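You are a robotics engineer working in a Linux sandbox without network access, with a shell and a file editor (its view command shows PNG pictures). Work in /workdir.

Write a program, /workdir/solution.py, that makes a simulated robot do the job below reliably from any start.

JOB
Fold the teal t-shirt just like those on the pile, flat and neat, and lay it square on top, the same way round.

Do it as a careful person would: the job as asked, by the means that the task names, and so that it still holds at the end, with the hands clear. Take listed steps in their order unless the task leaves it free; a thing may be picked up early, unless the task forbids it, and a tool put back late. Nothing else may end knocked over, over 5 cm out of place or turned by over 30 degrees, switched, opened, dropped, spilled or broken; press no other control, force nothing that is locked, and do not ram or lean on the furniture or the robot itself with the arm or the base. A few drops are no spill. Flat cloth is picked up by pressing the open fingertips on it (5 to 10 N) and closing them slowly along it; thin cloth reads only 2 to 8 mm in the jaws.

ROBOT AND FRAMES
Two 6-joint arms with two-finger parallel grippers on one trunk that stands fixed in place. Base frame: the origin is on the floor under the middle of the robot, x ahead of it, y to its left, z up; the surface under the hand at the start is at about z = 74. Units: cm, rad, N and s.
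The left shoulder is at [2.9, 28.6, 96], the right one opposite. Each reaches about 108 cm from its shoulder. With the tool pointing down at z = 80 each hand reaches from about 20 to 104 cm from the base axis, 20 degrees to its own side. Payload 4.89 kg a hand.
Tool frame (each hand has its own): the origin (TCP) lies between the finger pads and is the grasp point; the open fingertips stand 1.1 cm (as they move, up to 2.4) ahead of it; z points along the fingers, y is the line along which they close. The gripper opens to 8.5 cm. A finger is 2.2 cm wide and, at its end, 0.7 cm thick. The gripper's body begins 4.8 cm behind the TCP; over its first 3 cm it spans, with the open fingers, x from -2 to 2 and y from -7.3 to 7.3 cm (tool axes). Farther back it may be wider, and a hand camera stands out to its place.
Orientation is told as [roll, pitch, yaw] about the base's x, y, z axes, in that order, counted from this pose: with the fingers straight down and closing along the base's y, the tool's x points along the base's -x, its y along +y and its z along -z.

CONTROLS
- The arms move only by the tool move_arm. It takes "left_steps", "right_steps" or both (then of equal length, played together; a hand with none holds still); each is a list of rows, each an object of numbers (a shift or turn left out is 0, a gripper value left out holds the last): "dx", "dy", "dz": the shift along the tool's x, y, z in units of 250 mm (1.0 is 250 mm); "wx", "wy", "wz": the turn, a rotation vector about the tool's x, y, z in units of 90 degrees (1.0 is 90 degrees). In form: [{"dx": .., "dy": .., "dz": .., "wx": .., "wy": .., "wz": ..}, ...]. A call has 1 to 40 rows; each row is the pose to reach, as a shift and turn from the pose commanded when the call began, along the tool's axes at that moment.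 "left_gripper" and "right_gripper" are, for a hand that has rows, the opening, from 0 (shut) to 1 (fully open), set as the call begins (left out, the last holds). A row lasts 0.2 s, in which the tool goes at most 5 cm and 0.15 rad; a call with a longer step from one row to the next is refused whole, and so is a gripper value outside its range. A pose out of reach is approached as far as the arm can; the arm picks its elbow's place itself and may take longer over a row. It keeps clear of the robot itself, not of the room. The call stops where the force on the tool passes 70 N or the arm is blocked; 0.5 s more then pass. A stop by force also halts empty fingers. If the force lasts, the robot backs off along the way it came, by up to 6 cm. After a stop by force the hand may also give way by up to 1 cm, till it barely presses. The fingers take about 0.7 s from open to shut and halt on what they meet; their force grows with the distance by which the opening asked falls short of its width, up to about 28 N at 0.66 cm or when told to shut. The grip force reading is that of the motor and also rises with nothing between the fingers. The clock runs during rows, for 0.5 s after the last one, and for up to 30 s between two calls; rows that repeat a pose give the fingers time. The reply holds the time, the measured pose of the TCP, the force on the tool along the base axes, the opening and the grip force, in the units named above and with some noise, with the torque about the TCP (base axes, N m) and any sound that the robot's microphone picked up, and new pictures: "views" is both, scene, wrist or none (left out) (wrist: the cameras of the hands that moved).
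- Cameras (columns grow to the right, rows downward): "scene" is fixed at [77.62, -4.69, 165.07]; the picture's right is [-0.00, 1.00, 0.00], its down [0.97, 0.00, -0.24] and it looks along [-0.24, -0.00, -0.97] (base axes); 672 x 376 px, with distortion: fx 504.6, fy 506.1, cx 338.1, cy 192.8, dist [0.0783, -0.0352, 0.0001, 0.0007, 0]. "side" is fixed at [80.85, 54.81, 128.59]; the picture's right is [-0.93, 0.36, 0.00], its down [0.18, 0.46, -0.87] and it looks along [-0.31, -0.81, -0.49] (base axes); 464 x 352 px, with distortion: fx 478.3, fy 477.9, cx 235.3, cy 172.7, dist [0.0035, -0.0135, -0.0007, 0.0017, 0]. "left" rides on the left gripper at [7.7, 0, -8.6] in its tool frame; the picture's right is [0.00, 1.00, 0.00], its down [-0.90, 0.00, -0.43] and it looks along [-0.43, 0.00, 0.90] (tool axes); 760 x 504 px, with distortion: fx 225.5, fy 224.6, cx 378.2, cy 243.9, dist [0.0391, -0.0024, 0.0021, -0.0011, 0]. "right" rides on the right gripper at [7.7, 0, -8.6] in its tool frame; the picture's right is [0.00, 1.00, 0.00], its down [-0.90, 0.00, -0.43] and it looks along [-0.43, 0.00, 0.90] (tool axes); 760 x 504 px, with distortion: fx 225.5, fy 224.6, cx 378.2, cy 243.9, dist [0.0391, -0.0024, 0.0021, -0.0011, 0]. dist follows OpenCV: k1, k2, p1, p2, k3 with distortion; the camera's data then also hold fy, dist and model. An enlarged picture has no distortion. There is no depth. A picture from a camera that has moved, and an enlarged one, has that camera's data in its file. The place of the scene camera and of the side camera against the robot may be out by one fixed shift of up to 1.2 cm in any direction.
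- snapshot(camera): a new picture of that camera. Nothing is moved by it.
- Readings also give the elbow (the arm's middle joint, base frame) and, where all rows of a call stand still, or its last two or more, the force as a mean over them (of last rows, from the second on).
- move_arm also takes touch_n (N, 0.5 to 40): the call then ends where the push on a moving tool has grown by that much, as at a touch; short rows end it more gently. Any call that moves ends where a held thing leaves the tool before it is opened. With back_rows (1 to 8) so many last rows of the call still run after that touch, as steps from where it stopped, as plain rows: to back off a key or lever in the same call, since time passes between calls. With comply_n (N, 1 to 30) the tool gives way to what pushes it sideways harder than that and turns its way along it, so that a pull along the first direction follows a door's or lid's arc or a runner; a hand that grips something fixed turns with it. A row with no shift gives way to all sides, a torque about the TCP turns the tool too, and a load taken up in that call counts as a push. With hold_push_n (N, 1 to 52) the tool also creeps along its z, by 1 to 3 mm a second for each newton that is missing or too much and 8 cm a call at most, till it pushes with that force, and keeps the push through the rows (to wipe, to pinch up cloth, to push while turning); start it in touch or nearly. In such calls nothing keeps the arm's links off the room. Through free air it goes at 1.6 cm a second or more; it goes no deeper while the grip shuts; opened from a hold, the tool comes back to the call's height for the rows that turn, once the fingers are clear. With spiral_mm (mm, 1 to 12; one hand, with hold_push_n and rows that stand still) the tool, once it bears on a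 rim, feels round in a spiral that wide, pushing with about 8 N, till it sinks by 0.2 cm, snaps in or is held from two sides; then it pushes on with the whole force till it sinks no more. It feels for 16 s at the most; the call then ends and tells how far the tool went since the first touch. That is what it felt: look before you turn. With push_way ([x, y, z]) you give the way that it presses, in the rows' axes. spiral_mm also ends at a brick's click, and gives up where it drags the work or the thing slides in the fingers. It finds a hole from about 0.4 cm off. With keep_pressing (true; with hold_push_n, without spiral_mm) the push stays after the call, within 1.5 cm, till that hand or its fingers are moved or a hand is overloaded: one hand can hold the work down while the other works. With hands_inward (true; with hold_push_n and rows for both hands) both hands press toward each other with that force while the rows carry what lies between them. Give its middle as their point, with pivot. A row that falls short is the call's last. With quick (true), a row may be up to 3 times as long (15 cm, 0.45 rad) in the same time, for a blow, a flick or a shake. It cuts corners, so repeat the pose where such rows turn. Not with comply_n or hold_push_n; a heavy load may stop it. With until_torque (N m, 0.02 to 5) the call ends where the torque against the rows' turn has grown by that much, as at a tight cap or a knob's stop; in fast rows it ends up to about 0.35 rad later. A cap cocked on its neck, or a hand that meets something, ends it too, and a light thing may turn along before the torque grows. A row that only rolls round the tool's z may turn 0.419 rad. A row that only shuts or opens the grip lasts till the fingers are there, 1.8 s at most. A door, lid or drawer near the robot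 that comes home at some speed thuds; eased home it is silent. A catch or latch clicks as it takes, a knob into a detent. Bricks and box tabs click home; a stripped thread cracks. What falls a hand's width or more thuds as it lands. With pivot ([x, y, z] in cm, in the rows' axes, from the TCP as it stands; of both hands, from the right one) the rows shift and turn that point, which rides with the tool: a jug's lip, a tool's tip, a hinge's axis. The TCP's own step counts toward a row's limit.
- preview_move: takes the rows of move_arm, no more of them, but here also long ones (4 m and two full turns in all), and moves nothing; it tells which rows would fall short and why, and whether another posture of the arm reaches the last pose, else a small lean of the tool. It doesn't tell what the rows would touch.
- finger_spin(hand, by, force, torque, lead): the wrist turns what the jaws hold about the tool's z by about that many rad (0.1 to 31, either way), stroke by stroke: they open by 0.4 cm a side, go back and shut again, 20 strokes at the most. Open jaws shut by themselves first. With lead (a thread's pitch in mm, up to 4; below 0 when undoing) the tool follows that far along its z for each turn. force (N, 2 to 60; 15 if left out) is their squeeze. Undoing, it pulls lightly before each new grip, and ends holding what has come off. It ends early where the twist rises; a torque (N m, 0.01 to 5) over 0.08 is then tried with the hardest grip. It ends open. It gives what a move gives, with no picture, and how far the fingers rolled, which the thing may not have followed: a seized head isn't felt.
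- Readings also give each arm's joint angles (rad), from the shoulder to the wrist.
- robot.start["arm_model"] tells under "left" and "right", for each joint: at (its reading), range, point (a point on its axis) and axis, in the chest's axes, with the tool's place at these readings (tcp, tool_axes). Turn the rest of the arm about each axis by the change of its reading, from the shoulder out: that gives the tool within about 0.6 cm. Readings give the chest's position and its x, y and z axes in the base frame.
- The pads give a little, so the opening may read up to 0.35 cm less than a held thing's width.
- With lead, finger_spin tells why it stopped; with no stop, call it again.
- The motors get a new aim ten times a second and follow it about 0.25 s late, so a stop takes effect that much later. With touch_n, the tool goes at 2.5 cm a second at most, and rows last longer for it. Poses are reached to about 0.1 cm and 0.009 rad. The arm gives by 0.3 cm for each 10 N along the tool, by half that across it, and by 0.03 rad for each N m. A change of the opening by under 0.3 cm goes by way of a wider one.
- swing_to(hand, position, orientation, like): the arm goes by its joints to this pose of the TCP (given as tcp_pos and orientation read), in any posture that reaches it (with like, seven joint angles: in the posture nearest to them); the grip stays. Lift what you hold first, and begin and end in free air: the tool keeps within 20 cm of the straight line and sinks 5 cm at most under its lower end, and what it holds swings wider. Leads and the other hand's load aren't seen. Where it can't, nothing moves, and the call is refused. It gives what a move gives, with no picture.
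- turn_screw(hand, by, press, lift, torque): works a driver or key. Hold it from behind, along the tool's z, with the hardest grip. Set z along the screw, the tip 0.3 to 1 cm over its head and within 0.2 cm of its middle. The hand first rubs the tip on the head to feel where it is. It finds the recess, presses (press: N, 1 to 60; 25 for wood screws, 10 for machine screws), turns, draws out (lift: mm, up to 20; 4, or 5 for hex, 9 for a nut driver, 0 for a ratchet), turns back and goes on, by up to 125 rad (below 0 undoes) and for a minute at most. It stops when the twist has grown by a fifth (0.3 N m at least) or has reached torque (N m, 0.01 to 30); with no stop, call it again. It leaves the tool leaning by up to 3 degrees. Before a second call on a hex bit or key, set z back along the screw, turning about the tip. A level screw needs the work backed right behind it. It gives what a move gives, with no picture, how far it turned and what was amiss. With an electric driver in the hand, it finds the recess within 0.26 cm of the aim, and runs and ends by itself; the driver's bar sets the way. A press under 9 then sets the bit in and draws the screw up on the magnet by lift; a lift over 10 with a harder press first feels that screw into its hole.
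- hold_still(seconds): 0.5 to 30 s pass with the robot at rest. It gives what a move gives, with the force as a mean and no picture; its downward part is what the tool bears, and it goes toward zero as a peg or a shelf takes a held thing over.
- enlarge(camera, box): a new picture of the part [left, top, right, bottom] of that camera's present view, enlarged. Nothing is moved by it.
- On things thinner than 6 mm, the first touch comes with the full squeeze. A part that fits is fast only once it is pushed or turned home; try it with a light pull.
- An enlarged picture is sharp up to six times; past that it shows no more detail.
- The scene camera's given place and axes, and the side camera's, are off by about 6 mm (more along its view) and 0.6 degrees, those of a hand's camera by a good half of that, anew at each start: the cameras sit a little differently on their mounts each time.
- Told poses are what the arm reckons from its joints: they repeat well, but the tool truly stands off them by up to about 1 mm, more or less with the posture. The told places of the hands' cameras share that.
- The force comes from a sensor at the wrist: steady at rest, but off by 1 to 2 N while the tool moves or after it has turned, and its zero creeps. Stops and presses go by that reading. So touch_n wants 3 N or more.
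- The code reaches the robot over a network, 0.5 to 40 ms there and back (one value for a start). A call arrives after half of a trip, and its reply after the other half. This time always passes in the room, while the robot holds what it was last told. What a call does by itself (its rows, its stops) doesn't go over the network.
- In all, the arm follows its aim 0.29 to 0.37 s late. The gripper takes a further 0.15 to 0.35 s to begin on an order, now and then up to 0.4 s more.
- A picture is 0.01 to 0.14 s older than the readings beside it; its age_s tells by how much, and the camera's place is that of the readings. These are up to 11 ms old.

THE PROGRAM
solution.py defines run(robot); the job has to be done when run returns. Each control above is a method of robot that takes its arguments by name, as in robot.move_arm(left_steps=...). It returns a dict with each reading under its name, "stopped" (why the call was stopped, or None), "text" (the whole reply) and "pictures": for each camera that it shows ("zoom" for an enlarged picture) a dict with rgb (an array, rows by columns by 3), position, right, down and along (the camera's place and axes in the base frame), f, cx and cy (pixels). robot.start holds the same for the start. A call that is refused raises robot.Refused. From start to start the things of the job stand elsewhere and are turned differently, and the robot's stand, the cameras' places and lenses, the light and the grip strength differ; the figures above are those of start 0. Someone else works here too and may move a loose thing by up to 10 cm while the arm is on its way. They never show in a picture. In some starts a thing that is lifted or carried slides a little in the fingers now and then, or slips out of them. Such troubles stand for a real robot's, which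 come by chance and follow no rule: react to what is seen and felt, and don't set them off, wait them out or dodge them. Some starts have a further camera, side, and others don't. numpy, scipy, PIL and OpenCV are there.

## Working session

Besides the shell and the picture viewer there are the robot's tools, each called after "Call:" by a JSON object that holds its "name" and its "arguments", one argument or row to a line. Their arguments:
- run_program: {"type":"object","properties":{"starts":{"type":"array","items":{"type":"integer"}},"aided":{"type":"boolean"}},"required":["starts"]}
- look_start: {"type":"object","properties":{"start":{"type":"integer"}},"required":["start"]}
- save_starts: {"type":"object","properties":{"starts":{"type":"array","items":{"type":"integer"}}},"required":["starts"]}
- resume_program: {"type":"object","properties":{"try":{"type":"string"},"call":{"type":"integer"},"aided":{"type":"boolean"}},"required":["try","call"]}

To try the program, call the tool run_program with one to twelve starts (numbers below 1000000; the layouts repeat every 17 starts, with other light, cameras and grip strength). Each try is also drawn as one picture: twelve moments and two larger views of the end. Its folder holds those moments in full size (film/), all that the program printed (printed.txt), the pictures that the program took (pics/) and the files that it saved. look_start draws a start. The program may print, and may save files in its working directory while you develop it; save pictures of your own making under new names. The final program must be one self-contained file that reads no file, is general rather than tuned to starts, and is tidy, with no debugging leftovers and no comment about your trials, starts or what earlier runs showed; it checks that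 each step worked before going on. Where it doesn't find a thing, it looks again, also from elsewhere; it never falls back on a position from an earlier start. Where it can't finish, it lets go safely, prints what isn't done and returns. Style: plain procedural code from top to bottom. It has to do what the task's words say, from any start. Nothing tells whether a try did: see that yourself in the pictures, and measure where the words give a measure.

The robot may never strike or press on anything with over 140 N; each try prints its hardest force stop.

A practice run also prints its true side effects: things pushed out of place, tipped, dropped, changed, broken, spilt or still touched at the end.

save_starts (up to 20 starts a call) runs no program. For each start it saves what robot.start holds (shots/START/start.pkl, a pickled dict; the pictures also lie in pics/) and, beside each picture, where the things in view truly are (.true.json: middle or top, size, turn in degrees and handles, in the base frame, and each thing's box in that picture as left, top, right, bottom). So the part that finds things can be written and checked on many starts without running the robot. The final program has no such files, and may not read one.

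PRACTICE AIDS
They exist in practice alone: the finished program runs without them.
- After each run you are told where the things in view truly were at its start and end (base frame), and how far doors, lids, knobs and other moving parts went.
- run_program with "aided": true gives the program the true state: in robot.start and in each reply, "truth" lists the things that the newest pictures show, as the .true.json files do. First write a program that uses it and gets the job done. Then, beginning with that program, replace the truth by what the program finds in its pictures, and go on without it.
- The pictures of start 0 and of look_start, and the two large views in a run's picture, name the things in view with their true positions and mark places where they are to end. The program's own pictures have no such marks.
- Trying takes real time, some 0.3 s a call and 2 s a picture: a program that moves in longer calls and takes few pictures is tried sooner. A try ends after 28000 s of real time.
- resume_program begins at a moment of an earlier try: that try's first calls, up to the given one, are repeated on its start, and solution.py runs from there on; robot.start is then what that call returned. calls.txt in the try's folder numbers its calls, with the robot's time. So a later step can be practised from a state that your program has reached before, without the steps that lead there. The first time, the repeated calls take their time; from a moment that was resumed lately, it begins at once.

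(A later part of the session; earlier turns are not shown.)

```bash
cd /workdir && cat tmp/variants.json && cat prog.py
```

```text
{"all":{"attempts":3,"limit":520},
"0":{"drop":[["drag_out",1,["left"],0.4],["lay_by_hem",1,["right"],0.7]]},
"2":{"drop":[["lay_by_hem",1,["left"],0.3]]},
"3":{"drop":[["lift_and_stretch",1,["right"],0.8],["lay_toward_robot",2,["left","right"],0.3]]},
"5":{"drop":[["fold_over",1,["left"],0.6]]},
"6":{"drop":[["fold_over",2,["left"],0.5]]},
"7":{"drop":[["fold_over",3,["right"],0.45]]},
"9":{"drop":[["lay_on_pile",1,["left"],1.0]]},
"12":{"drop":[["lay_on_pile",2,["left","right"],1.0]]},
"13":{"drop":[["lay_on_pile",3,["right"],0.5]]},
"14":{"reject":1},"1":{"reject":1},
"15":{"drop":[["lay_on_pile",2,["left","right"],0.6]]}}
"""Spread the teal t-shirt face down, fold it like those on the pile and lay it on top.

Lengths are in cm. A frame on the table is (origin, across, up): "up" points from a
shirt's hem to its collar. Heights are those of the fingertips above the table.
"""
import cv2
import numpy as np
from scipy import ndimage
from scipy.optimize import least_squares
from scipy.spatial.transform import Rotation

TABLE = 74.0
FINGERTIP = 2.4
OPEN_FINGERTIP = 1.1
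FULL_OPENING = 8.5
BODY_WIDTH = 31.6
SHIRT_LENGTH = 42.0
COLLAR_WIDTH = 10.8
RIGHT_REACH = 109.3
SLANT = 0.6
BITE = 2.6
QUARTER = np.pi / 2
DOWN = np.diag([-1.0, 1.0, -1.0])
SIDE = {'left': 1, 'right': -1}
OTHER = {'left': 'right', 'right': 'left'}
ARM_BASE = {'left': np.array([6.0, 42.0]), 'right': np.array([6.0, -42.0])}

PIXELS_PER_CM = 4
MAP_CORNER = np.array([15.0, -50.0])
MAP_SHAPE = (90 * PIXELS_PER_CM, 120 * PIXELS_PER_CM)
MAP_XY = MAP_CORNER + np.moveaxis(np.indices(MAP_SHAPE), 0, -1) / PIXELS_PER_CM

readings = {}
aim = {}
pile = {}
V = {}  #DEV


def log(*a):  #DEV
    with open('log.txt', 'a') as f:  #DEV
        print(*[np.round(x, 2).tolist() if isinstance(x, (np.ndarray, float)) else x for x in a], file=f)  #DEV


# ---------------------------------------------------------------- geometry

def unit(vector):
    return vector / max(np.linalg.norm(vector), 1e-9)


def left_of(vector):
    return np.stack([-vector[..., 1], vector[..., 0]], -1)


def jaw_yaw(direction, near=0.0):
    """The yaw nearest to `near` at which the jaws close along `direction`."""
    yaw = np.arctan2(direction[1], direction[0]) - QUARTER
    return near + (yaw - near + QUARTER) % np.pi - QUARTER


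def to_table(frame, across, up):
    return frame[0] + across * frame[1] + up * frame[2]


def to_frame(frame, points):
    return (points - frame[0]) @ frame[1], (points - frame[0]) @ frame[2]


def tool_axes(yaw=0.0, lean=(0, 0)):
    """Fingers down, turned by yaw, then leant by a vector (rad) toward where they point."""
    tilt = Rotation.from_rotvec([lean[1], -lean[0], 0])
    return (tilt * Rotation.from_euler('z', yaw)).as_matrix() @ DOWN


def tip_at(xy, height, yaw=0.0, lean=(0, 0)):
    axes = tool_axes(yaw, lean)
    return np.array([xy[0], xy[1], TABLE + height]) - FINGERTIP * axes[:, 2], axes


def tip_xy(hand):
    position, axes = aim[hand]
    return (position + FINGERTIP * axes[:, 2])[:2]


def hand_yaw(hand):
    closing = aim[hand][1][:, 1]
    return np.arctan2(-closing[0], closing[1])


# ---------------------------------------------------------------- moving

def measured_pose(hand):
    turn = Rotation.from_euler('xyz', readings[hand + '_orientation']).as_matrix()
    return np.array(readings[hand + '_tcp_pos'], float), turn @ DOWN


def sample_ways(ways, step):
    """Cut the hands' way points into equally many poses, each short enough for a row."""
    poses = {hand: [aim[hand]] for hand in ways}
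    for i in range(max(len(way) for way in ways.values())):
        legs = {}
        for hand, way in ways.items():
            position, axes = poses[hand][-1]
            goal, goal_axes = way[min(i, len(way) - 1)]
            legs[hand] = position, axes, goal - position, Rotation.from_matrix(axes.T @ goal_axes).as_rotvec()
        count = int(max(max(np.linalg.norm(leg[2]) / step, np.linalg.norm(leg[3]) / 0.14) for leg in legs.values())) + 1
        for hand, (position, axes, shift, turn) in legs.items():
            for part in np.arange(1, count + 1) / count:
                poses[hand].append((position + shift * part, axes @ Rotation.from_rotvec(turn * part).as_matrix()))
    return {hand: way[1:] for hand, way in poses.items()}


def rows_for(hand, poses):
    origin, origin_axes = aim[hand]
    rows = []
    last_turn = np.zeros(3)
    for position, axes in poses:
        turn = Rotation.from_matrix(origin_axes.T @ axes).as_rotvec()
        if np.linalg.norm(turn - last_turn) > 3:
            turn *= 1 - 2 * np.pi / np.linalg.norm(turn)
        last_turn = turn
        values = np.r_[origin_axes.T @ (position - origin) / 25, turn / QUARTER]
        rows.append(dict(zip(('dx', 'dy', 'dz', 'wx', 'wy', 'wz'), values.tolist())))
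    return rows


def move(robot, ways, opening=None, step=4.6, **options):
    """Take the hands through their way points together; True if nothing stopped them."""
    poses = sample_ways(ways, step)
    for first in range(0, len(next(iter(poses.values()))), 40):
        arguments = dict(options)
        for hand in ways:
            arguments[hand + '_steps'] = rows_for(hand, poses[hand][first:first + 40])
            if opening is not None:
                arguments[hand + '_gripper'] = opening / FULL_OPENING
        readings.update(robot.move_arm(**arguments))
        log('t=%.1f' % readings['clock'], (readings['stopped'] or '')[:70], *[l[:200] for l in readings['text'].split('\n') if 'reach' in l or 'short' in l or 'sound' in l], *[(h[0], readings[h + '_tcp_pos'], readings[h + '_contact_force'], readings[h + '_opening'], readings[h + '_finger_force']) for h in ways])  #DEV
        for hand in ways:
            aim[hand] = poses[hand][first:first + 40][-1]
            if readings['stopped'] or np.linalg.norm(measured_pose(hand)[0] - aim[hand][0]) > 1.5:
                aim[hand] = measured_pose(hand)
        if readings['stopped']:
            return False
    return True


def within_reach(robot, hand, way):
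    reply = robot.preview_move(**{hand + '_steps': rows_for(hand, sample_ways({hand: way}, 4.6)[hand])})
    log('PREVIEW', {k: v for k, v in reply.items() if k != 'truth' and k != 'pictures'})  #DEV
    return 'short by' not in reply['text']


def holds(hand):
    return 0.07 < readings[hand + '_opening'] < 2.5 and readings[hand + '_finger_force'] > 1.5


def shifted(hand, by):
    return aim[hand][0] + by, aim[hand][1]


def let_go(robot, hands, opening=3.5):
    move(robot, {hand: [aim[hand]] for hand in hands}, opening)


def way_off_the_cloth(hand, aside=0.0):
    """Draw the fingers back along themselves, then up and, if asked, to the hand's own side."""
    rise = max(0.0, TABLE + 14 - aim[hand][0][2])
    back = -min(rise, 3) * aim[hand][1][:, 2]
    return [shifted(hand, back), shifted(hand, [back[0], back[1] + SIDE[hand] * aside, rise])] if rise else []


def go_above(robot, goals, **options):
    """Take empty hands to poses in free air. Crossed hands part first; one that is hemmed in backs out."""
    aside = max(0.0, 9 - (tip_xy('left')[1] - tip_xy('right')[1]) / 2) if len(goals) == 2 else 0.0
    move(robot, {hand: way_off_the_cloth(hand, aside) + [goal] for hand, goal in goals.items()}, 3.5, **options)
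    hemmed_in = [hand for hand, goal in goals.items() if np.linalg.norm(aim[hand][0] - goal[0]) > 3]
    for hand in hemmed_in:
        move(robot, {hand: [shifted(hand, [5, 5 * SIDE[hand], 8])]})
    if hemmed_in:
        move(robot, {hand: [goal] for hand, goal in goals.items()}, **options)


def feel_height(robot, place, at_most):
    """Touch what lies at this place with the left hand; returns its height."""
    go_above(robot, {'left': tip_at(place, at_most + 8)})
    move(robot, {'left': [tip_at(place, at_most)]})
    move(robot, {'left': [tip_at(place, 0)]}, step=0.3, touch_n=3)
    return readings['left_tcp_pos'][2] - FINGERTIP - TABLE


def pinch(robot, grips, opening=3.5, height=-0.2, inward=(0, 0)):
    """Press the open fingertips on the cloth and close them. grips: hand -> (place, yaw).

    With `inward`, the finger on that side stands still, so the rest of the cloth stays put.
    """
    def pressing(hand, level):
        place, yaw = grips[hand]
        outward = place - ARM_BASE[hand]
        sideways = np.array([np.cos(yaw), np.sin(yaw)])
        lean = np.clip((np.linalg.norm(outward) - 86) / 25, 0, 0.6)
        return tip_at(place, level + 0.8 * lean, yaw, lean * np.sign(sideways @ outward) * sideways)

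    log('PINCH', *[(h, np.round(g[0], 1).tolist(), round(float(g[1]), 2)) for h, g in grips.items()])  #DEV
    if any(way_off_the_cloth(hand) for hand in grips):
        go_above(robot, {hand: pressing(hand, height + 14) for hand in grips})
    levels = dict.fromkeys(grips, height)
    ways = {hand: [pressing(hand, height + above) for above in (9, 2.2, 1, 0.4, 0)] for hand in grips}
    if not move(robot, ways, opening):
        return False
    for _ in range(3):
        light = [hand for hand in grips if readings[hand + '_contact_force'][2] < 3]
        for hand in light:
            levels[hand] -= 0.2
        if light:
            move(robot, {hand: [pressing(hand, levels[hand])] for hand in light})
    move(robot, {hand: [shifted(hand, np.r_[inward, 0] * opening / 2)] for hand in grips}, 0, step=1)
    if all(holds(hand) for hand in grips):
        return True
    let_go(robot, grips)
    return False


def carry(robot, ways, step=4.6):
    """Move hands that hold the cloth; True if they all arrive with it."""
    return move(robot, ways, 0, step) and all(holds(hand) for hand in ways)


# ---------------------------------------------------------------- seeing

def project(picture, points):
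    offset = points - np.array(picture['position'])
    depth = np.maximum(offset @ np.array(picture['along']), 1e-3)
    x = offset @ np.array(picture['right']) / depth
    y = offset @ np.array(picture['down']) / depth
    k1, k2, p1, p2, k3 = picture['dist']
    r2 = np.minimum(x * x + y * y, 5)
    radial = 1 + k1 * r2 + k2 * r2 ** 2 + k3 * r2 ** 3
    column = (x * radial + 2 * p1 * x * y + p2 * (r2 + 2 * x * x)) * picture['f'] + picture['cx']
    row = (y * radial + p1 * (r2 + 2 * y * y) + 2 * p2 * x * y) * picture['fy'] + picture['cy']
    return np.clip(column, -9, 9999).astype(np.float32), np.clip(row, -9, 9999).astype(np.float32)


def teal_map(pictures, height):
    """Where the hand cameras see teal, on a level map at this height above the table."""
    total = np.zeros(MAP_SHAPE)
    count = np.zeros(MAP_SHAPE)
    for picture in pictures:
        column, row = project(picture, np.dstack([MAP_XY, np.full(MAP_SHAPE, TABLE + height)]))
        rgb = cv2.remap(np.ascontiguousarray(picture['rgb']), column, row, cv2.INTER_LINEAR).astype(float)
        rows, columns = picture['rgb'].shape[:2]
        above_fingers = row < picture['cy'] + 34 + 0.6 * np.maximum(0, abs(column - picture['cx']) - 95)
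        seen = (column > 1) & (column < columns - 2) & (row > 1) & (row < rows - 2) & above_fingers
        total += seen * (rgb[..., 1] - rgb[..., 0]) / (rgb[..., 1] + rgb[..., 0] + 12)
        count += seen
    return ndimage.binary_opening(total / np.maximum(count, 1) > 0.13, np.ones((3, 3))).astype(np.uint8)


def patches(teal):
    """The shirt-sized teal patches, largest first, each with its outline running anticlockwise."""
    found = []
    for contour in cv2.findContours(teal, cv2.RETR_EXTERNAL, cv2.CHAIN_APPROX_NONE)[0]:
        area = cv2.contourArea(contour) / PIXELS_PER_CM ** 2
        if area < 120:
            continue
        inside = cv2.drawContours(np.zeros_like(teal), [contour], -1, 1, -1)
        hull = cv2.drawContours(np.zeros_like(teal), [cv2.convexHull(contour)], -1, 1, -1)
        outline = ndimage.gaussian_filter1d(MAP_CORNER + contour[:, 0, ::-1] / PIXELS_PER_CM, 1, axis=0, mode='wrap')
        if cv2.contourArea(outline.astype(np.float32), True) < 0:
            outline = outline[::-1]
        way = np.r_[0, np.cumsum(np.linalg.norm(np.diff(outline, axis=0), axis=1))]
        outline = np.stack([np.interp(np.arange(0, way[-1], 0.5), way, column) for column in outline.T], 1)
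        depth = ndimage.distance_transform_edt(inside) - ndimage.distance_transform_edt(1 - inside) + 0.5 - inside
        found.append({'area': area, 'outline': outline, 'depth': depth / PIXELS_PER_CM,
                      'middle': MAP_XY[hull > 0].mean(0), 'holes': MAP_XY[inside > teal],
                      'print': MAP_XY[ndimage.binary_opening(hull > teal, iterations=5)]})
    return sorted(found, key=lambda patch: -patch['area'])


def depth_at(patch, points):
    """How far inside the patch's outline the points lie."""
    return ndimage.map_coordinates(patch['depth'], np.moveaxis((points - MAP_CORNER) * PIXELS_PER_CM, -1, 0),
                                   order=1, mode='nearest')


def area_of(points):
    return len(points) / PIXELS_PER_CM ** 2


def as_folded(patch):
    """Centre, collar direction and size of a patch that looks like a folded shirt, print up."""
    corners = cv2.boxPoints(cv2.minAreaRect(patch['outline'].astype(np.float32))).astype(float)
    across, up = sorted((corners[1] - corners[0], corners[2] - corners[1]), key=np.linalg.norm)
    width, length = np.linalg.norm(across), np.linalg.norm(up)
    hull_area = cv2.contourArea(cv2.convexHull(patch['outline'].astype(np.float32)))
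    if not (14 < width < 26 and 19 < length < 31 and hull_area > 0.85 * width * length and area_of(patch['print']) > 45):
        return None
    centre = corners.mean(0)
    flowers = patch['print'].mean(0)
    up = unit(up * np.sign(up @ (centre - flowers)))
    return {'frame': (centre, left_of(up), up), 'width': width, 'length': length, 'flowers': flowers,
            'print tip': ((patch['print'] - centre) @ up).max(), 'print area': area_of(patch['print'])}


def find_pile(pictures, height):
    folded = [as_folded(patch) for patch in patches(teal_map(pictures, height))]
    return next((found for found in folded if found), None)


def find_shirt(pictures, height=0.3):
    """The largest teal patch that is not the pile."""
    seen = find_pile(pictures, pile['height'])
    if seen and np.linalg.norm(seen['flowers'] - pile['flowers']) > 3:
        pile['frame'] = pile['frame'][0] + seen['flowers'] - pile['flowers'], *pile['frame'][1:]
        pile['flowers'] = seen['flowers']
        log('PILE MOVED', pile['frame'][0])  #DEV
    teal = teal_map(pictures, height)
    teal[off_the_pile(MAP_XY) < 1.5] = 0
    return next(iter(patches(teal)), None)


def take_pictures(robot, goals):
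    readings['pictures'] = {}
    go_above(robot, goals, views='wrist')
    log('LOOK', readings['clock'], [[t.get(k) for k in ('centre', 'own_corners', 'neck', 'top_z', 'corners')] for t in readings.get('truth') or [] if t['name'] == 'teal t-shirt'], [(t['centre'], t['yaw']) for t in readings.get('truth') or [] if 'folded' in t['name']])  #DEV
    return [readings['pictures'][hand] for hand in goals if hand in readings['pictures']]
< truncated lines 338-637 >
...n None


# ---------------------------------------------------------------- folding

def look_flat(robot):
    shirt = find_shirt(overview(robot))
    hem = shirt and find_hem(shirt)
    frame = hem and as_flat(shirt, hem)
    return frame and (shirt, frame)


def draw_out_sleeves(robot, shirt, frame):
    """Pull the sleeves apart, which also smooths the collar and shoulders."""
    ends = {hand: outermost(shirt, frame, side, 0.3, 28, 34) for hand, side in SIDE.items()}
    yaw = jaw_yaw(frame[1])
    if not pinch(robot, {hand: (end, yaw) for hand, end in ends.items()}):
        return
    if carry(robot, {hand: [tip_at(end, 1.2, yaw)] for hand, end in ends.items()}):
        slack = {hand: max(25 - abs(to_frame(frame, end)[0]), 1.5) for hand, end in ends.items()}
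        move(robot, {hand: [shifted(hand, np.r_[side * slack[hand] * frame[1], 0])] for hand, side in SIDE.items()},
             touch_n=3)
    let_go(robot, SIDE)


def draw_out_hem(robot, shirt, frame):
    """Draw the shirt a little along the table by its hem, which pulls out ridges across it."""
    grips = {hand: (to_table(frame, side * (BODY_WIDTH / 2 - 1.8), 1.0), jaw_yaw(frame[2], -side * QUARTER))
             for hand, side in SIDE.items()}
    pull = SHIRT_LENGTH + V.get('drag', 2.0) - min(to_frame(frame, shirt['outline'])[1].max(), SHIRT_LENGTH - 1)
    if pinch(robot, grips):
        carry(robot, {hand: [tip_at(place - frame[2], 1.2, yaw), tip_at(place - pull * frame[2], 0.8, yaw)]
                      for hand, (place, yaw) in grips.items()}, 2)
        let_go(robot, SIDE)


def fold_over(robot, grips, inward, opening):
    """Pinch the cloth and turn it over in an arc; False if it could not be pinched.

    grips: hand -> (place, yaw, a point on the crease, height at the end).
    """
    if not pinch(robot, {hand: grip[:2] for hand, grip in grips.items()}, opening, inward=inward):
        return False
    ways = {}
    for hand, (place, yaw, crease, end_height) in grips.items():
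        start = place + inward * opening / 2
        radius = (crease - start) @ inward
        ways[hand] = [tip_at(start + inward * radius * ((1 - np.cos(np.pi * part)) / 2 + part),
                             0.8 * radius * np.sin(np.pi * part) + end_height * np.sqrt(part), yaw, -0.5 * part * inward)
                      for part in np.arange(1, 9) / 8]
    carry(robot, ways, 3)
    let_go(robot, grips, 3)
    return True


def fold_side(robot, shirt, frame, hand):
    """Fold one side and its sleeve onto the back; returns the new patch and frame, or None."""
    side = SIDE[hand]
    crease = pile['width'] / 2 + V.get('crease', 0.1)
    for _ in range(3):
        yaw = jaw_yaw(frame[1])
        sleeve, corner = outermost(shirt, frame, side, 0.25, 26, 35), outermost(shirt, frame, side, -0.5, 1.5, 4)
        staying = shirt['outline'][side * to_frame(frame, shirt['outline'])[0] < 6]
        turned = fold_over(robot, {hand: (sleeve, yaw, to_table(frame, side * crease, 0), 1.8),
                                   OTHER[hand]: (corner, yaw, to_table(frame, side * (crease - 0.25 + 0.25 * side), 0), 1.0)},
                           -side * frame[1], 3.0)
        shirt = find_shirt(overview(robot), 0.6)
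        if shirt is None:
            return None
        frame = follow(frame, staying, shirt)
        if turned:
            break
    reach = side_reach(shirt, frame, np.arange(2, 38, 2))[side < 0]
    log('side', reach)  #DEV
    return (shirt, frame) if abs(reach - crease).max() < V.get('tol', 1.8) else None


def fold_hem_up(robot, shirt, frame):
    """Fold the strip in two, hem onto the shoulders; returns its frame, or None."""
    for _ in range(3):
        across, up = to_frame(frame, shirt['outline'])
        crease = to_table(frame, 0, SHIRT_LENGTH - pile['length'] - V.get('longer', 0.9))
        left, right = side_reach(shirt, frame, [2.5])
        half = max((left[0] + right[0]) / 2 - 2, 6.5)
        grips = {}
        for hand, side in SIDE.items():
            out = (left[0] - right[0]) / 2 + side * half
            edge = np.min(up[abs(across - out) < 1], initial=2.0)
            grips[hand] = to_table(frame, out, edge + V.get('cross_in', 0.9)), jaw_yaw(frame[2], -side * QUARTER), crease, 2.4
        if fold_over(robot, grips, frame[2], V.get('cross_op', 3.5)):
            return frame
        outline = shirt['outline']
        shirt = find_shirt(overview(robot), 0.6)
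        if shirt is None:
            return None
        frame = follow(frame, outline, shirt)
    return None


def fold(robot, shirt, frame):
    """Smooth the spread shirt and fold it; returns the frame that it was folded in, or None."""
    flat = shirt, frame
    for _ in range(2):
        for smoothing in (draw_out_sleeves, draw_out_hem):
            smoothing(robot, *flat)
            flat = look_flat(robot)
            robot.enlarge(camera='left', box=[120, 0, 560, 290])  #DEV
            if not flat:
                return None
        if find_collar(*flat) is not None:
            break
    for hand in SIDE:
        flat = fold_side(robot, *flat, hand)
        if not flat:
            return None
    robot.enlarge(camera='left', box=[170, 0, 470, 290])  #DEV
    return fold_hem_up(robot, *flat)


def measure_packet(robot, frame):
    """The frame at the middle of the folded edge, the width and the length of a well folded shirt, or None."""
    packet = find_shirt(overview(robot), 1.2)
    robot.enlarge(camera='left', box=[200, 0, 460, 200])  #DEV
    if packet is None:
        return None
    across, up = to_frame(frame, packet['outline'])
    log('packet', float(np.ptp(up)), *side_reach(packet, frame, np.linspace(up.min() + 3, up.max() - 6, 6)), float(np.ptp(across)))  #DEV
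    if abs(np.ptp(up) - pile['length']) > V.get('tol', 2.0) or abs(np.ptp(across) - pile['width']) > V.get('tol', 2.0) + 0.5:
        return None
    beside_fold = across[up < up.min() + 4]
    seen = (beside_fold.max() + beside_fold.min()) / 2
    middle = seen if abs(seen) > 1 else 0.0
    edge = np.median(up[(abs(across - middle) < 7) & (up < up.min() + 4)])
    return (to_table(frame, middle, edge), frame[1], frame[2]), np.ptp(beside_fold), up.max() - edge


# ---------------------------------------------------------------- laying it on the pile

def slide_pile(robot, by):
    """Push the pile along its length, with the left hand's open fingers against its lowest shirt."""
    frame = pile['frame']
    way = np.sign(by)
    start = -way * (pile['length'] / 2 + 1)

    def pushing(up, height):
        lean = (0.3 if way > 0 else 0.05) * frame[2]
        position, axes = tip_at(to_table(frame, 0, up), height, jaw_yaw(frame[1]), lean)
        return position + (FINGERTIP - OPEN_FINGERTIP) * axes[:, 2], axes

    go_above(robot, {'left': pushing(start - 3 * way, 12)})
    move(robot, {'left': [pushing(start - 3 * way, 8)]}, FULL_OPENING)
    move(robot, {'left': [pushing(up, 0.4) for up in (start - 3 * way, start + by, start + by - 2 * way)]}, step=1.5)
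    move(robot, {'left': [pushing(start + by - 2 * way, 12)]})
    pile['frame'] = to_table(frame, 0, by), frame[1], frame[2]
    pile['flowers'] = pile['flowers'] + by * frame[2]
    pile['slid'] += by


def right_reach():
    """How far past the pile's centre, toward its collar, the right hand can bring its corner of the packet."""
    offset = to_table(pile['frame'], 2.5 - pile['width'] / 2, 0) - ARM_BASE['right']
    return np.sqrt(RIGHT_REACH ** 2 - (offset @ pile['frame'][1]) ** 2) - offset @ pile['frame'][2]


def scoop(robot, frame, half):
    """Slide one finger of each hand under a corner of the packet's folded edge and close on it."""
    def lower_fingers(way):
        ways = {}
        for hand, side in SIDE.items():
            inward = np.cos(SLANT) * frame[2] - side * np.sin(SLANT) * frame[1]
            ways[hand] = []
            for short, height, half_opening in way:
                position, axes = tip_at(to_table(frame, side * half, BITE - V.get('bias', 0.45) * side) - short * inward, height,
                                        jaw_yaw(inward, QUARTER), 0.75 * inward)
                ways[hand].append((position + axes[:, 1] * np.sign(axes[2, 1]) * (half_opening + 0.7), axes))
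        return ways

    go_above(robot, {hand: tip_at(frame[0] + [8, 16 * side], 22, QUARTER + side * SLANT) for hand, side in SIDE.items()})
    move(robot, lower_fingers([(6.5, 9, 2.2)]), 4.4)
    move(robot, lower_fingers([(6, 0.3, 2.2), (4.5, 0, 2.2), (0, 0, 2.2)]), step=2)
    move(robot, lower_fingers([(0, 0, half_opening) for half_opening in (2.2, 2.2, 1.5, 0.8, 0.6, 0.6)]), 0)
    if all(holds(hand) for hand in SIDE):
        return True
    move(robot, lower_fingers([(0, 0, 2.2), (0, 0, 2.2), (5, 0.5, 2.2)]), 4.4, step=1)
    return False


def packet_ways(middle, forward, half, way):
    """Both hands on the corners of the packet's folded edge. way: (ahead of middle, height, lean) for each point."""
    ways = {}
    for hand, side in SIDE.items():
        ways[hand] = []
        for ahead, height, lean in way:
            axes = tool_axes(jaw_yaw(forward, QUARTER), lean * forward) @ Rotation.from_euler('y', side * SLANT).as_matrix()
            tip = np.r_[middle + ahead * forward + side * half * left_of(forward), TABLE + height]
            ways[hand].append((tip - FINGERTIP * axes[:, 2], axes))
    return ways


def lay_on_pile(robot, frame, half, length):
    """Hang the packet by its folded edge and lay it on the pile, which turns its front up.

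    The collar comes down a little too far out, so that the last pull draws all layers straight.
    """
    top = pile['height']
    hanging = length - BITE
    clear = top + hanging + 3.5
    if not carry(robot, packet_ways(frame[0], -frame[2], half, [(-4, 6, -0.7), (-9, 14, -0.4), (-14, clear, 0)]), 3):
        return False
    centre, _, forward = pile['frame']
    far, near = min(length / 2 + V.get('over', -1.5), right_reach()), length / 2 - hanging + V.get('ahead', 0.45)
    if not carry(robot, packet_ways(centre, forward, half, [(far - 6, clear, 0.7), (far, clear - 2, 1.1)]), 3.5):
        return False
    log('HANG', far, near, length, [[t.get(k) for k in ('centre', 'neck')] for t in readings.get('truth') or [] if t['name'] == 'teal t-shirt'])  #DEV
    for lean in (V.get('end_lean', 0.65), 0.5, 0.35):
        laying = packet_ways(centre, forward, half, [(far, top + hanging - 1.5, 1.1), (far - 4, top + hanging - 6, 1.05),
                                                     (near + 2.5, top + 3.6, lean + 0.1), (near, top + V.get('end_h', 1.9), lean)])
        leaving = packet_ways(centre, forward, half + 2, [(near - 5, top + 2.2, lean - 0.1), (near - 5, top + 10, 0.2)])
        if within_reach(robot, 'left', laying['left'] + leaving['left']):
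            break
    log('LEAN', lean)  #DEV
    if not carry(robot, laying, 2.5):
        return False
    let_go(robot, SIDE, 2.5)
    move(robot, leaving)
    go_above(robot, {'right': parked('right')})
    return True


def pat_flat(robot):
    """Press the top of the pile down with the left hand's fingertips, row by row."""
    frame, top = pile['frame'], pile['height']
    yaw = jaw_yaw(frame[1])
    spots = [(to_table(frame, across, up), height) for up, height in ((-8.5, 1.1), (-3, 1.5), (2, 1.6)) for across in (-4.5, 4.5)]
    go_above(robot, {'left': tip_at(spots[0][0], top + 12, yaw)})
    move(robot, {'left': [tip_at(place, top + level, yaw) for place, height in spots for level in (5, height, height, 5)]},
         4.5, step=2)


def lies_square(robot):
    """Whether the pile still has the outline of one folded shirt, with a new print whole and in place on top."""
    found = find_pile(look_at_pile(robot), pile['height'] + 1)
    robot.enlarge(camera='left', box=[250, 40, 510, 290])  #DEV
    if found is None:
        return False
    growth = found['width'] - pile['width'], found['length'] - pile['length']
    log('END', np.array(growth), float(to_frame(found['frame'], found['flowers'])[0]), found['print tip'] - pile['print tip'], found['print area'] / pile['print area'], float(found['frame'][2] @ pile['frame'][1]))  #DEV
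    if V.pop('reject', 0): return False  #DEV
    return (max(growth) < 3.2 and found['frame'][2] @ pile['frame'][2] > 0.97
            and abs(to_frame(found['frame'], found['flowers'])[0]) < 2
            and 0.5 < found['print tip'] - pile['print tip'] < 4.5 and found['print area'] > 0.85 * pile['print area'])


def push_pile_back(robot):
    if pile['slid'] < -2.5:
        slide_pile(robot, 0.7 - pile['slid'])


def stack(robot, frame):
    """Put the folded shirt on the pile, which is drawn within reach for that if need be; True if it lies square."""
    if measure_pile(robot) and right_reach() < pile['length'] / 2 - 3:
        slide_pile(robot, right_reach() - pile['length'] / 2 + 1.5)
        measure_pile(robot)
    for _ in range(3):
        packet = measure_packet(robot, frame)
        if packet is None:
            return False
        edge, width, length = packet
        if scoop(robot, edge, width / 2 - V.get('corner_in', 2.5)):
            break
    else:
        return False
    if not (lay_on_pile(robot, edge, width / 2 - V.get('corner_in', 2.5) + V.get('taut', -0.2), length) and lies_square(robot)):
        return False
    pat_flat(robot)
    push_pile_back(robot)
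    return lies_square(robot)


# ---------------------------------------------------------------- the job

def do_job(robot):
    """Returns what is left undone, or None."""
    if not survey(robot):
        return 'the pile was not found, so the shirt is neither folded nor stacked'
    variant(robot)  #DEV
    for _ in range(V.get('attempts', 4)):
        flat = spread(robot)
        if not flat:
            return 'the shirt could not be spread flat, so it is neither folded nor stacked'
        robot.enlarge(camera='left', box=[120, 0, 560, 290])  #DEV
        frame = fold(robot, *flat)
        if frame and stack(robot, frame):
            return None
        log('AGAIN')  #DEV
    return 'the shirt does not lie neatly folded on the pile'


def clear_hands(robot):
    """Lower whatever is still held onto the table, let go and take the hands away."""
    holding = [hand for hand in SIDE if holds(hand)]
    if holding:
        move(robot, {hand: [tip_at((45, 12 * SIDE[hand]), 30, hand_yaw(hand)), tip_at((45, 12 * SIDE[hand]), 6, hand_yaw(hand))]
                     for hand in holding})
        let_go(robot, holding)
    go_above(robot, {hand: parked(hand) for hand in SIDE})


def run(robot):
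    readings.update(robot.start)
    for hand in SIDE:
        aim[hand] = measured_pose(hand)
    try:
        undone = do_job(robot)
    except robot.Refused as refusal:
        undone = f'a move was refused ({refusal}), so the shirt is not on the pile'
    after(robot)  #DEV
    clear_hands(robot)
    print(f'Not done: {undone}.' if undone else 'Done: the shirt lies folded on the pile.')
```

```bash
cd /workdir && cat dev.py && cat prog.py dev.py | diff - solution.py | head
```

```text
def variant(robot):
    import json
    P = {0:(74.4,35.5,-89),1:(80,44.5,-68),2:(61.9,40,-78),3:(72.1,29.9,-121),4:(76.2,45.7,-98),5:(68.2,44.6,-87),6:(63.2,35.1,-81),7:(66.6,40.9,-114),8:(71.3,43.9,-70),9:(77.8,37.1,-110),10:(62.8,37.4,-61),11:(63.7,39.5,-67),12:(70.5,28.4,-73),13:(60.9,33.8,-105),14:(57.2,50.2,-90),15:(57.3,48.7,-100),16:(71.9,44.5,-67)}
    me = np.r_[pile['frame'][0], (np.degrees(np.arctan2(*pile['frame'][2][::-1])) - 90)]
    k = min(P, key=lambda k: np.linalg.norm((me - P[k]) * [1, 1, 0.3]))
    vs = json.load(open('/workdir/tmp/variants.json'))
    V.update(vs['all']); V.update(vs.get(str(k), {}))
    log('variant', k, np.array(me - P[k]), V)


def side_view(robot):
    c, across, up = pile['frame']
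    yaw = np.arctan2(across[1], across[0])
    go_above(robot, {'left': parked('left')})
    take_pictures(robot, {'right': tip_at(c - 19 * across, 16, yaw, 1.0 * across)})
    robot.enlarge(camera='right', box=[240, 60, 520, 250])


def after(robot):
    if 'frame' not in pile or any(holds(h) for h in SIDE): return
    if V.get('side', 1): side_view(robot)


plain_carry = carry
seen_calls = {}


def carry(robot, ways, step=4.6):
    import inspect
    names = [f.function for f in inspect.stack()[1:3]]
    name = names[1] if names[0] == 'carry_level' else names[0]
    seen_calls[name] = seen_calls.get(name, 0) + 1
    for n, k, hands, part in V.get('drop', []):
        if n == name and k == seen_calls[name]:
            poses = sample_ways(ways, step)
            move(robot, {h: p[:max(1, int(len(p) * part))] for h, p in poses.items()}, 0, step + 0.3)
            log('DROP', n, k, hands)
            hands = [h for h in hands if h in ways]
            move(robot, {h: [aim[h]] * 3 for h in hands}, 5)
            move(robot, {h: [aim[h]] * 3 for h in hands}, 0)
            return False
    return plain_carry(robot, ways, step)
```

```bash
cd /workdir && sed -n 335,640p prog.py
```

```text
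    along = (ends - starts) / np.maximum(np.linalg.norm(ends - starts, axis=-1, keepdims=True), 1e-3)
    frames = (starts + ends) / 2, along, left_of(along)
    edge = depth_at(patch, to_table(frames, np.linspace(-11, 11, 9)[:, None], 0))
    left, right = (depth_at(patch, to_table(frames, side * BODY_WIDTH / 2, np.linspace(4, 12, 5)[:, None]))
                   for side in (1, -1))
    facing_the_robot = 1 - along[:, 0, 1]
    misfit = 2 * abs(edge).mean(1) + (abs(left + right) / 2 + abs(left - right) / 4).mean(1) + 0.3 * facing_the_robot
    middle, across, up = (part[np.argmin(misfit), 0] for part in frames)
    log('hem', float(misfit.min()), middle, up, patch['area'])  #DEV
    return (middle, across * np.sign(across[1]), up) if misfit.min() < 1.7 and patch['area'] > 800 else None


def side_reach(patch, frame, levels):
    """How far the outline reaches to the frame's two sides at these levels."""
    across, up = to_frame(frame, patch['outline'])
    bands = [np.r_[0, across[abs(up - level) < 1]] for level in levels]
    return np.array([band.max() for band in bands]), np.array([-band.min() for band in bands])


def find_collar(patch, hem):
    """The middle between the collar's two points, or None if they don't show."""
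    across, up = to_frame(hem, patch['outline'])
    left, right = (patch['outline'][np.argmax(up + 0.3 * abs(across) - 99 * (side * across < 0))] for side in (1, -1))
    log('collar', np.array(to_frame(hem, left)), np.array(to_frame(hem, right)))  #DEV
    return (left + right) / 2 if abs(np.linalg.norm(left - right) - COLLAR_WIDTH) < 1.5 else None


def as_flat(patch, hem):
    """The frame, at the middle of the hem, of a shirt that lies spread out with its collar nearest."""
    length = to_frame(hem, patch['outline'])[1].max()
    levels = np.arange(3, 20, 4)
    left, right = side_reach(patch, hem, levels)
    slant, middle = np.polyfit(levels, (left - right) / 2, 1)
    origin, collar = to_table(hem, middle, 0), find_collar(patch, hem)
    axis = unit(hem[2] + slant * hem[1] if collar is None else collar - origin)
    shoulders = np.ravel(side_reach(patch, hem, [length - 5]))
    log('flat', length, float(slant), float(axis @ hem[1]), left, right, shoulders, patch['area'], area_of(patch['holes']))  #DEV
    square = abs(axis @ hem[1]) < 0.12 and axis[0] < -0.9 and shoulders.min() > 10
    whole = SHIRT_LENGTH - 3.5 < length < SHIRT_LENGTH + 3 and (left + right).min() > BODY_WIDTH - 2.5
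    return (origin, -left_of(axis), axis) if square and whole and patch['area'] > 1200 else None


def tip_grip(patch, tip, inset=1.5):
    """A place just inside this tip of the outline, and the direction from the tip into the cloth."""
    near = MAP_XY[(patch['depth'] > 0) & (np.linalg.norm(MAP_XY - tip, axis=-1) < 4)]
    inward = unit(near.mean(0) - tip)
    return tip + inset * inward, inward


def outermost(patch, frame, side, slope, low, high):
    """The place 1 cm inside the outline, between two levels, that lies farthest out to this side."""
    points = MAP_XY[patch['depth'] > 1]
    across, up = to_frame(frame, points)
    return points[np.argmax(np.where((up > low) & (up < high), side * across + slope * up, -np.inf))]


def farthest(patch, point):
    return patch['outline'][np.argmax(np.linalg.norm(patch['outline'] - point, axis=1))]


def follow(frame, points, patch):
    """The frame, shifted and turned if these outline points, which ride on it, no longer fit the outline."""
    across, up = (values[:, None] for values in to_frame(frame, points))

    def moved(change):
        turn = Rotation.from_euler('z', change[2] / 20).as_matrix()[:2, :2]
        return frame[0] + change[:2], turn @ frame[1], turn @ frame[2]

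    fit = least_squares(lambda change: depth_at(patch, to_table(moved(change - 10), across, up)),
                        np.full(3, 10.0), loss='soft_l1', f_scale=0.3, diff_step=0.01)
    log('follow', fit.x - 10, float(abs(fit.fun).mean()))  #DEV
    return moved(fit.x - 10) if np.linalg.norm(fit.x - 10) > 1 else frame


# ---------------------------------------------------------------- finding the pile

def survey(robot):
    """Find the pile, looking from other angles if need be, then feel its height and measure it."""
    for lean in (0.3, 0.0, 0.5):
        pictures = overview(robot, lean=lean)
        for height in (4.0, 8.0):
            pile.update(find_pile(pictures, height) or {}, slid=0.0)
            if 'frame' not in pile:
                continue
            touched = pile['frame'][0]
            pile['height'] = feel_height(robot, touched, height + 2.5)
            if measure_pile(robot) and np.linalg.norm(pile['frame'][0] - touched) < 5:
                return True
            pile.clear()
            break
    return False


def look_at_pile(robot):
    return take_pictures(robot, {'left': tip_at(pile['frame'][0] + [3, 0], pile['height'] + 30)})


def measure_pile(robot):
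    """Measure the pile from straight above, following it if it has been moved."""
    for _ in range(3):
        expected = pile['frame'][0]
        pictures = look_at_pile(robot)
        top, sides = find_pile(pictures, pile['height']), find_pile(pictures, pile['height'] / 2)
        if not (top and sides):
            pile.update(find_pile(overview(robot, lean=0.3), pile['height']) or {})
            continue
        pile.update(top, frame=sides['frame'], width=sides['width'], length=sides['length'])
        log('PILE', pile['frame'][0], float(np.degrees(np.arctan2(*pile['frame'][2][::-1])) - 90), pile['width'], pile['length'], pile['height'], np.array(to_frame(pile['frame'], pile['flowers'])))  #DEV
        if np.linalg.norm(pile['frame'][0] - expected) < 3:
            return True
    return False


def off_the_pile(points):
    """How far these points lie outside the pile's outline."""
    across, up = to_frame(pile['frame'], points)
    return np.maximum(abs(across) - pile['width'] / 2, abs(up) - pile['length'] / 2)


def lane():
    """The y along which a spread shirt stays clear of the pile."""
    corners = [to_table(pile['frame'], a * pile['width'] / 2, b * pile['length'] / 2) for a in (1, -1) for b in (1, -1)]
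    return float(np.clip(min(corner[1] for corner in corners) - 23, -6, 0))


# ---------------------------------------------------------------- spreading the shirt

def grip_an_end(robot, shirt):
    """The left hand takes the tip that sticks out farthest, seen from straight above if the shirt is a heap."""
    if shirt['area'] < 600:
        above = tip_at(shirt['middle'] + [7, -1], 28, 0, (0.2, -0.05))
        shirt = find_shirt(take_pictures(robot, {'left': above, 'right': parked('right')})[:1], 0.5)
        if shirt is None:
            return
    from_middle = np.linalg.norm(shirt['outline'] - shirt['middle'], axis=1)
    from_arm = np.linalg.norm(shirt['outline'] - ARM_BASE['left'], axis=1)
    awkward = (from_arm > 102) | (off_the_pile(shirt['outline']) < 5)
    tip = shirt['outline'][np.argmax(from_middle + 0.3 * from_arm - 99 * awkward)]
    place, inward = tip_grip(shirt, tip, 2.3)
    log('end', tip - shirt['middle'], inward)  #DEV
    pinch(robot, {'left': (place, jaw_yaw(left_of(inward), -0.4))}, 5.2)


def grip_on_the_pile(robot):
    """The left hand takes the shirt if it can feel it lying on the pile."""
    place = to_table(pile['frame'], 0, 3)
    top = feel_height(robot, place, pile['height'] + 8)
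    if top > pile['height'] + 0.2:
        pinch(robot, {'left': (place, 0.0)}, 5.2, top - 0.4)


def parked(hand):
    return tip_at((45, 36 * SIDE[hand]), 28)


def drag_out(robot, hand):
    """Let the shirt hang from one hand, then draw it out across the table."""
    side = SIDE[hand]
    if np.linalg.norm(aim[OTHER[hand]][0] - parked(OTHER[hand])[0]) > 1:
        go_above(robot, {OTHER[hand]: parked(OTHER[hand])})
    yaw = np.clip(hand_yaw(hand) + 1.74 * side, -1.8, 1.8)
    return carry(robot, {hand: [shifted(hand, [0, 0, max(0.0, TABLE + 17 - aim[hand][0][2])]),
                                tip_at((44, -14 * side), 48, yaw), tip_at((39, -20 * side), 44, yaw),
                                tip_at((39, -8 * side), 35, yaw), tip_at((39, 24 * side), 3.5, yaw)]})


def hold_level(half, yaws, x, height, lean=0.0):
    """Both hands side by side across the lane."""
    return {hand: tip_at((x, lane() + side * half), height, yaws[hand], (lean, 0)) for hand, side in SIDE.items()}


def carry_level(robot, half, yaws, way, step=4.6):
    return carry(robot, {hand: [hold_level(half, yaws, *point)[hand] for point in way] for hand in SIDE}, step)


def lift_and_stretch(robot, toward, x, height):
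    """Lift what both hands hold to hang across the lane and pull it taut.

    Returns half the distance between the hands and their yaws, or None if a hold is lost.
    """
    left, right = tip_xy('left'), tip_xy('right')
    middle = (left + right) / 2
    half = np.linalg.norm(left - right) / 2 - 1
    slant = np.arctan2(right[0] - left[0], left[1] - right[1])
    yaws = {hand: hand_yaw(hand) - slant for hand in SIDE}
    goal = np.array([x, lane()])
    way = [(middle + 8 * toward, 0.4 * height, slant), ((middle + 8 * toward + goal) / 2, 0.85 * height, 0.6 * slant),
           (goal, height, 0.2 * slant), (goal, height, 0.0)]
    ways = {hand: [tip_at(centre + side * half * np.array([-np.sin(turn), np.cos(turn)]), level, yaws[hand] + turn)
                   for centre, level, turn in way] for hand, side in SIDE.items()}
    if not carry(robot, ways):
        return None
    move(robot, {hand: [pose] for hand, pose in hold_level(min(half + 9, 28), yaws, x, height).items()}, touch_n=3)
    if not all(holds(hand) for hand in SIDE):
        return None
    return (tip_xy('left')[1] - tip_xy('right')[1]) / 2 - 0.5, yaws


def lay_toward_robot(robot):
    """Stretch the shirt between the hands and lay it down, so that what hung lowest lies farthest."""
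    hold = lift_and_stretch(robot, np.zeros(2), 58, 38)
    return hold is not None and carry_level(robot, *hold, [(66, 32), (54, 20), (35, 2)])


def take_tip(robot, hand, shirt, tip):
    place, inward = tip_grip(shirt, tip, 1.5)
    slant = jaw_yaw(place - tip_xy(OTHER[hand]))
    return pinch(robot, {hand: (place, jaw_yaw(inward, slant - 0.3 * SIDE[hand]))}, 4.0)


def open_out(robot, hand):
    """From one hand's hold, work toward holding both sleeves, which lays the hem bare.

    Hung by a sleeve, the shirt's lowest tip is the opposite corner; stretched between these
    two, the other sleeve hangs lowest. After a slip, a hand that still holds keeps its hold.
    """
    for attempt in range(2):
        if not drag_out(robot, hand):
            return
        free = OTHER[hand]
        shirt = find_shirt(take_pictures(robot, {free: tip_at((46, 14 * SIDE[free]), 32)}))
        if shirt is None:
            return
        tip = farthest(shirt, tip_xy(hand))
        log('tail', float(np.linalg.norm(tip - tip_xy(hand))))  #DEV
        if not take_tip(robot, free, shirt, tip):
            return
        if attempt or np.linalg.norm(tip - tip_xy(hand)) > 38:
            break
        let_go(robot, [hand])
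        hand = free
    if not lay_toward_robot(robot):
        return
    let_go(robot, [free])
    shirt = find_shirt(take_pictures(robot, {free: tip_at((52, 6 * SIDE[free]), 40)}))
    if shirt is not None and find_hem(shirt) is None:
        tip = shirt['outline'][np.argmax(shirt['outline'] @ [1, 0.35 * SIDE[free]])]
        if take_tip(robot, free, shirt, tip) and not lay_toward_robot(robot):
            return
    let_go(robot, SIDE)


def lay_by_hem(robot, shirt, hem):
    """Hang the shirt by the corners of its hem and lay it down flat, collar nearest."""
    inward = hem[2]
    slant = np.arctan2(-hem[1][0], hem[1][1])
    across, up = to_frame(hem, shirt['outline'])
    grips = {}
    for hand, side in SIDE.items():
        out = min((side * across)[abs(up) < 2].max() - 1.8, BODY_WIDTH / 2 - 1.5)
        edge = up[abs(side * across - out) < 0.6].min()
        grips[hand] = to_table(hem, side * out, edge + 1.0), slant - side * QUARTER
    if not pinch(robot, grips):
        return
    hold = lift_and_stretch(robot, inward, 40, 44)
    if hold and carry_level(robot, *hold, [(28, 41), (38, 31), (65, 4, -0.5), (69, 0.8, -0.5)], 4):
        let_go(robot, SIDE)


def spread(robot):
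    """Work until the shirt lies flat and face down; returns its patch and frame, or None."""
    hem_tries = 0
    for _ in range(V.get('rounds', 14)):
        if readings['clock'] > V.get('limit', 1e9): return None  #DEV
        holding = [hand for hand in SIDE if holds(hand)]
        if holding:
            if holding[1:]:
                let_go(robot, holding[1:])
            open_out(robot, holding[0])
            hem_tries = 0
            continue
        shirt = find_shirt(overview(robot))
        if shirt is None or shirt['outline'][:, 0].max() > 76:
            shirt = find_shirt(overview(robot, lean=0.3))
        if shirt is None:
            grip_on_the_pile(robot)
            continue
        hem = find_hem(shirt)
        frame = hem and as_flat(shirt, hem)
        if frame and area_of(shirt['holes']) < 15:
            return shirt, frame
        if frame:
            # Face up: start again from the sleeve on the other side.
            pinch(robot, {'left': (outermost(shirt, frame, -1, 0.25, 26, 35), jaw_yaw(frame[1]))}, 4)
        elif hem and hem_tries < 2:
            hem_tries += 1
            lay_by_hem(robot, shirt, hem)
        else:
            grip_an_end(robot, shirt)
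    return None


# ---------------------------------------------------------------- folding

def look_flat(robot):
    shirt = find_shirt(overview(robot))
    hem = shirt and find_hem(shirt)
    frame = hem and as_flat(shirt, hem)
    return frame and (shirt, frame)


def draw_out_sleeves(robot, shirt, frame):
    """Pull the sleeves apart, which also smooths the collar and shoulders."""
    ends = {hand: outermost(shirt, frame, side, 0.3, 28, 34) for hand, side in SIDE.items()}
    yaw = jaw_yaw(frame[1])
    if not pinch(robot, {hand: (end, yaw) for hand, end in ends.items()}):
```

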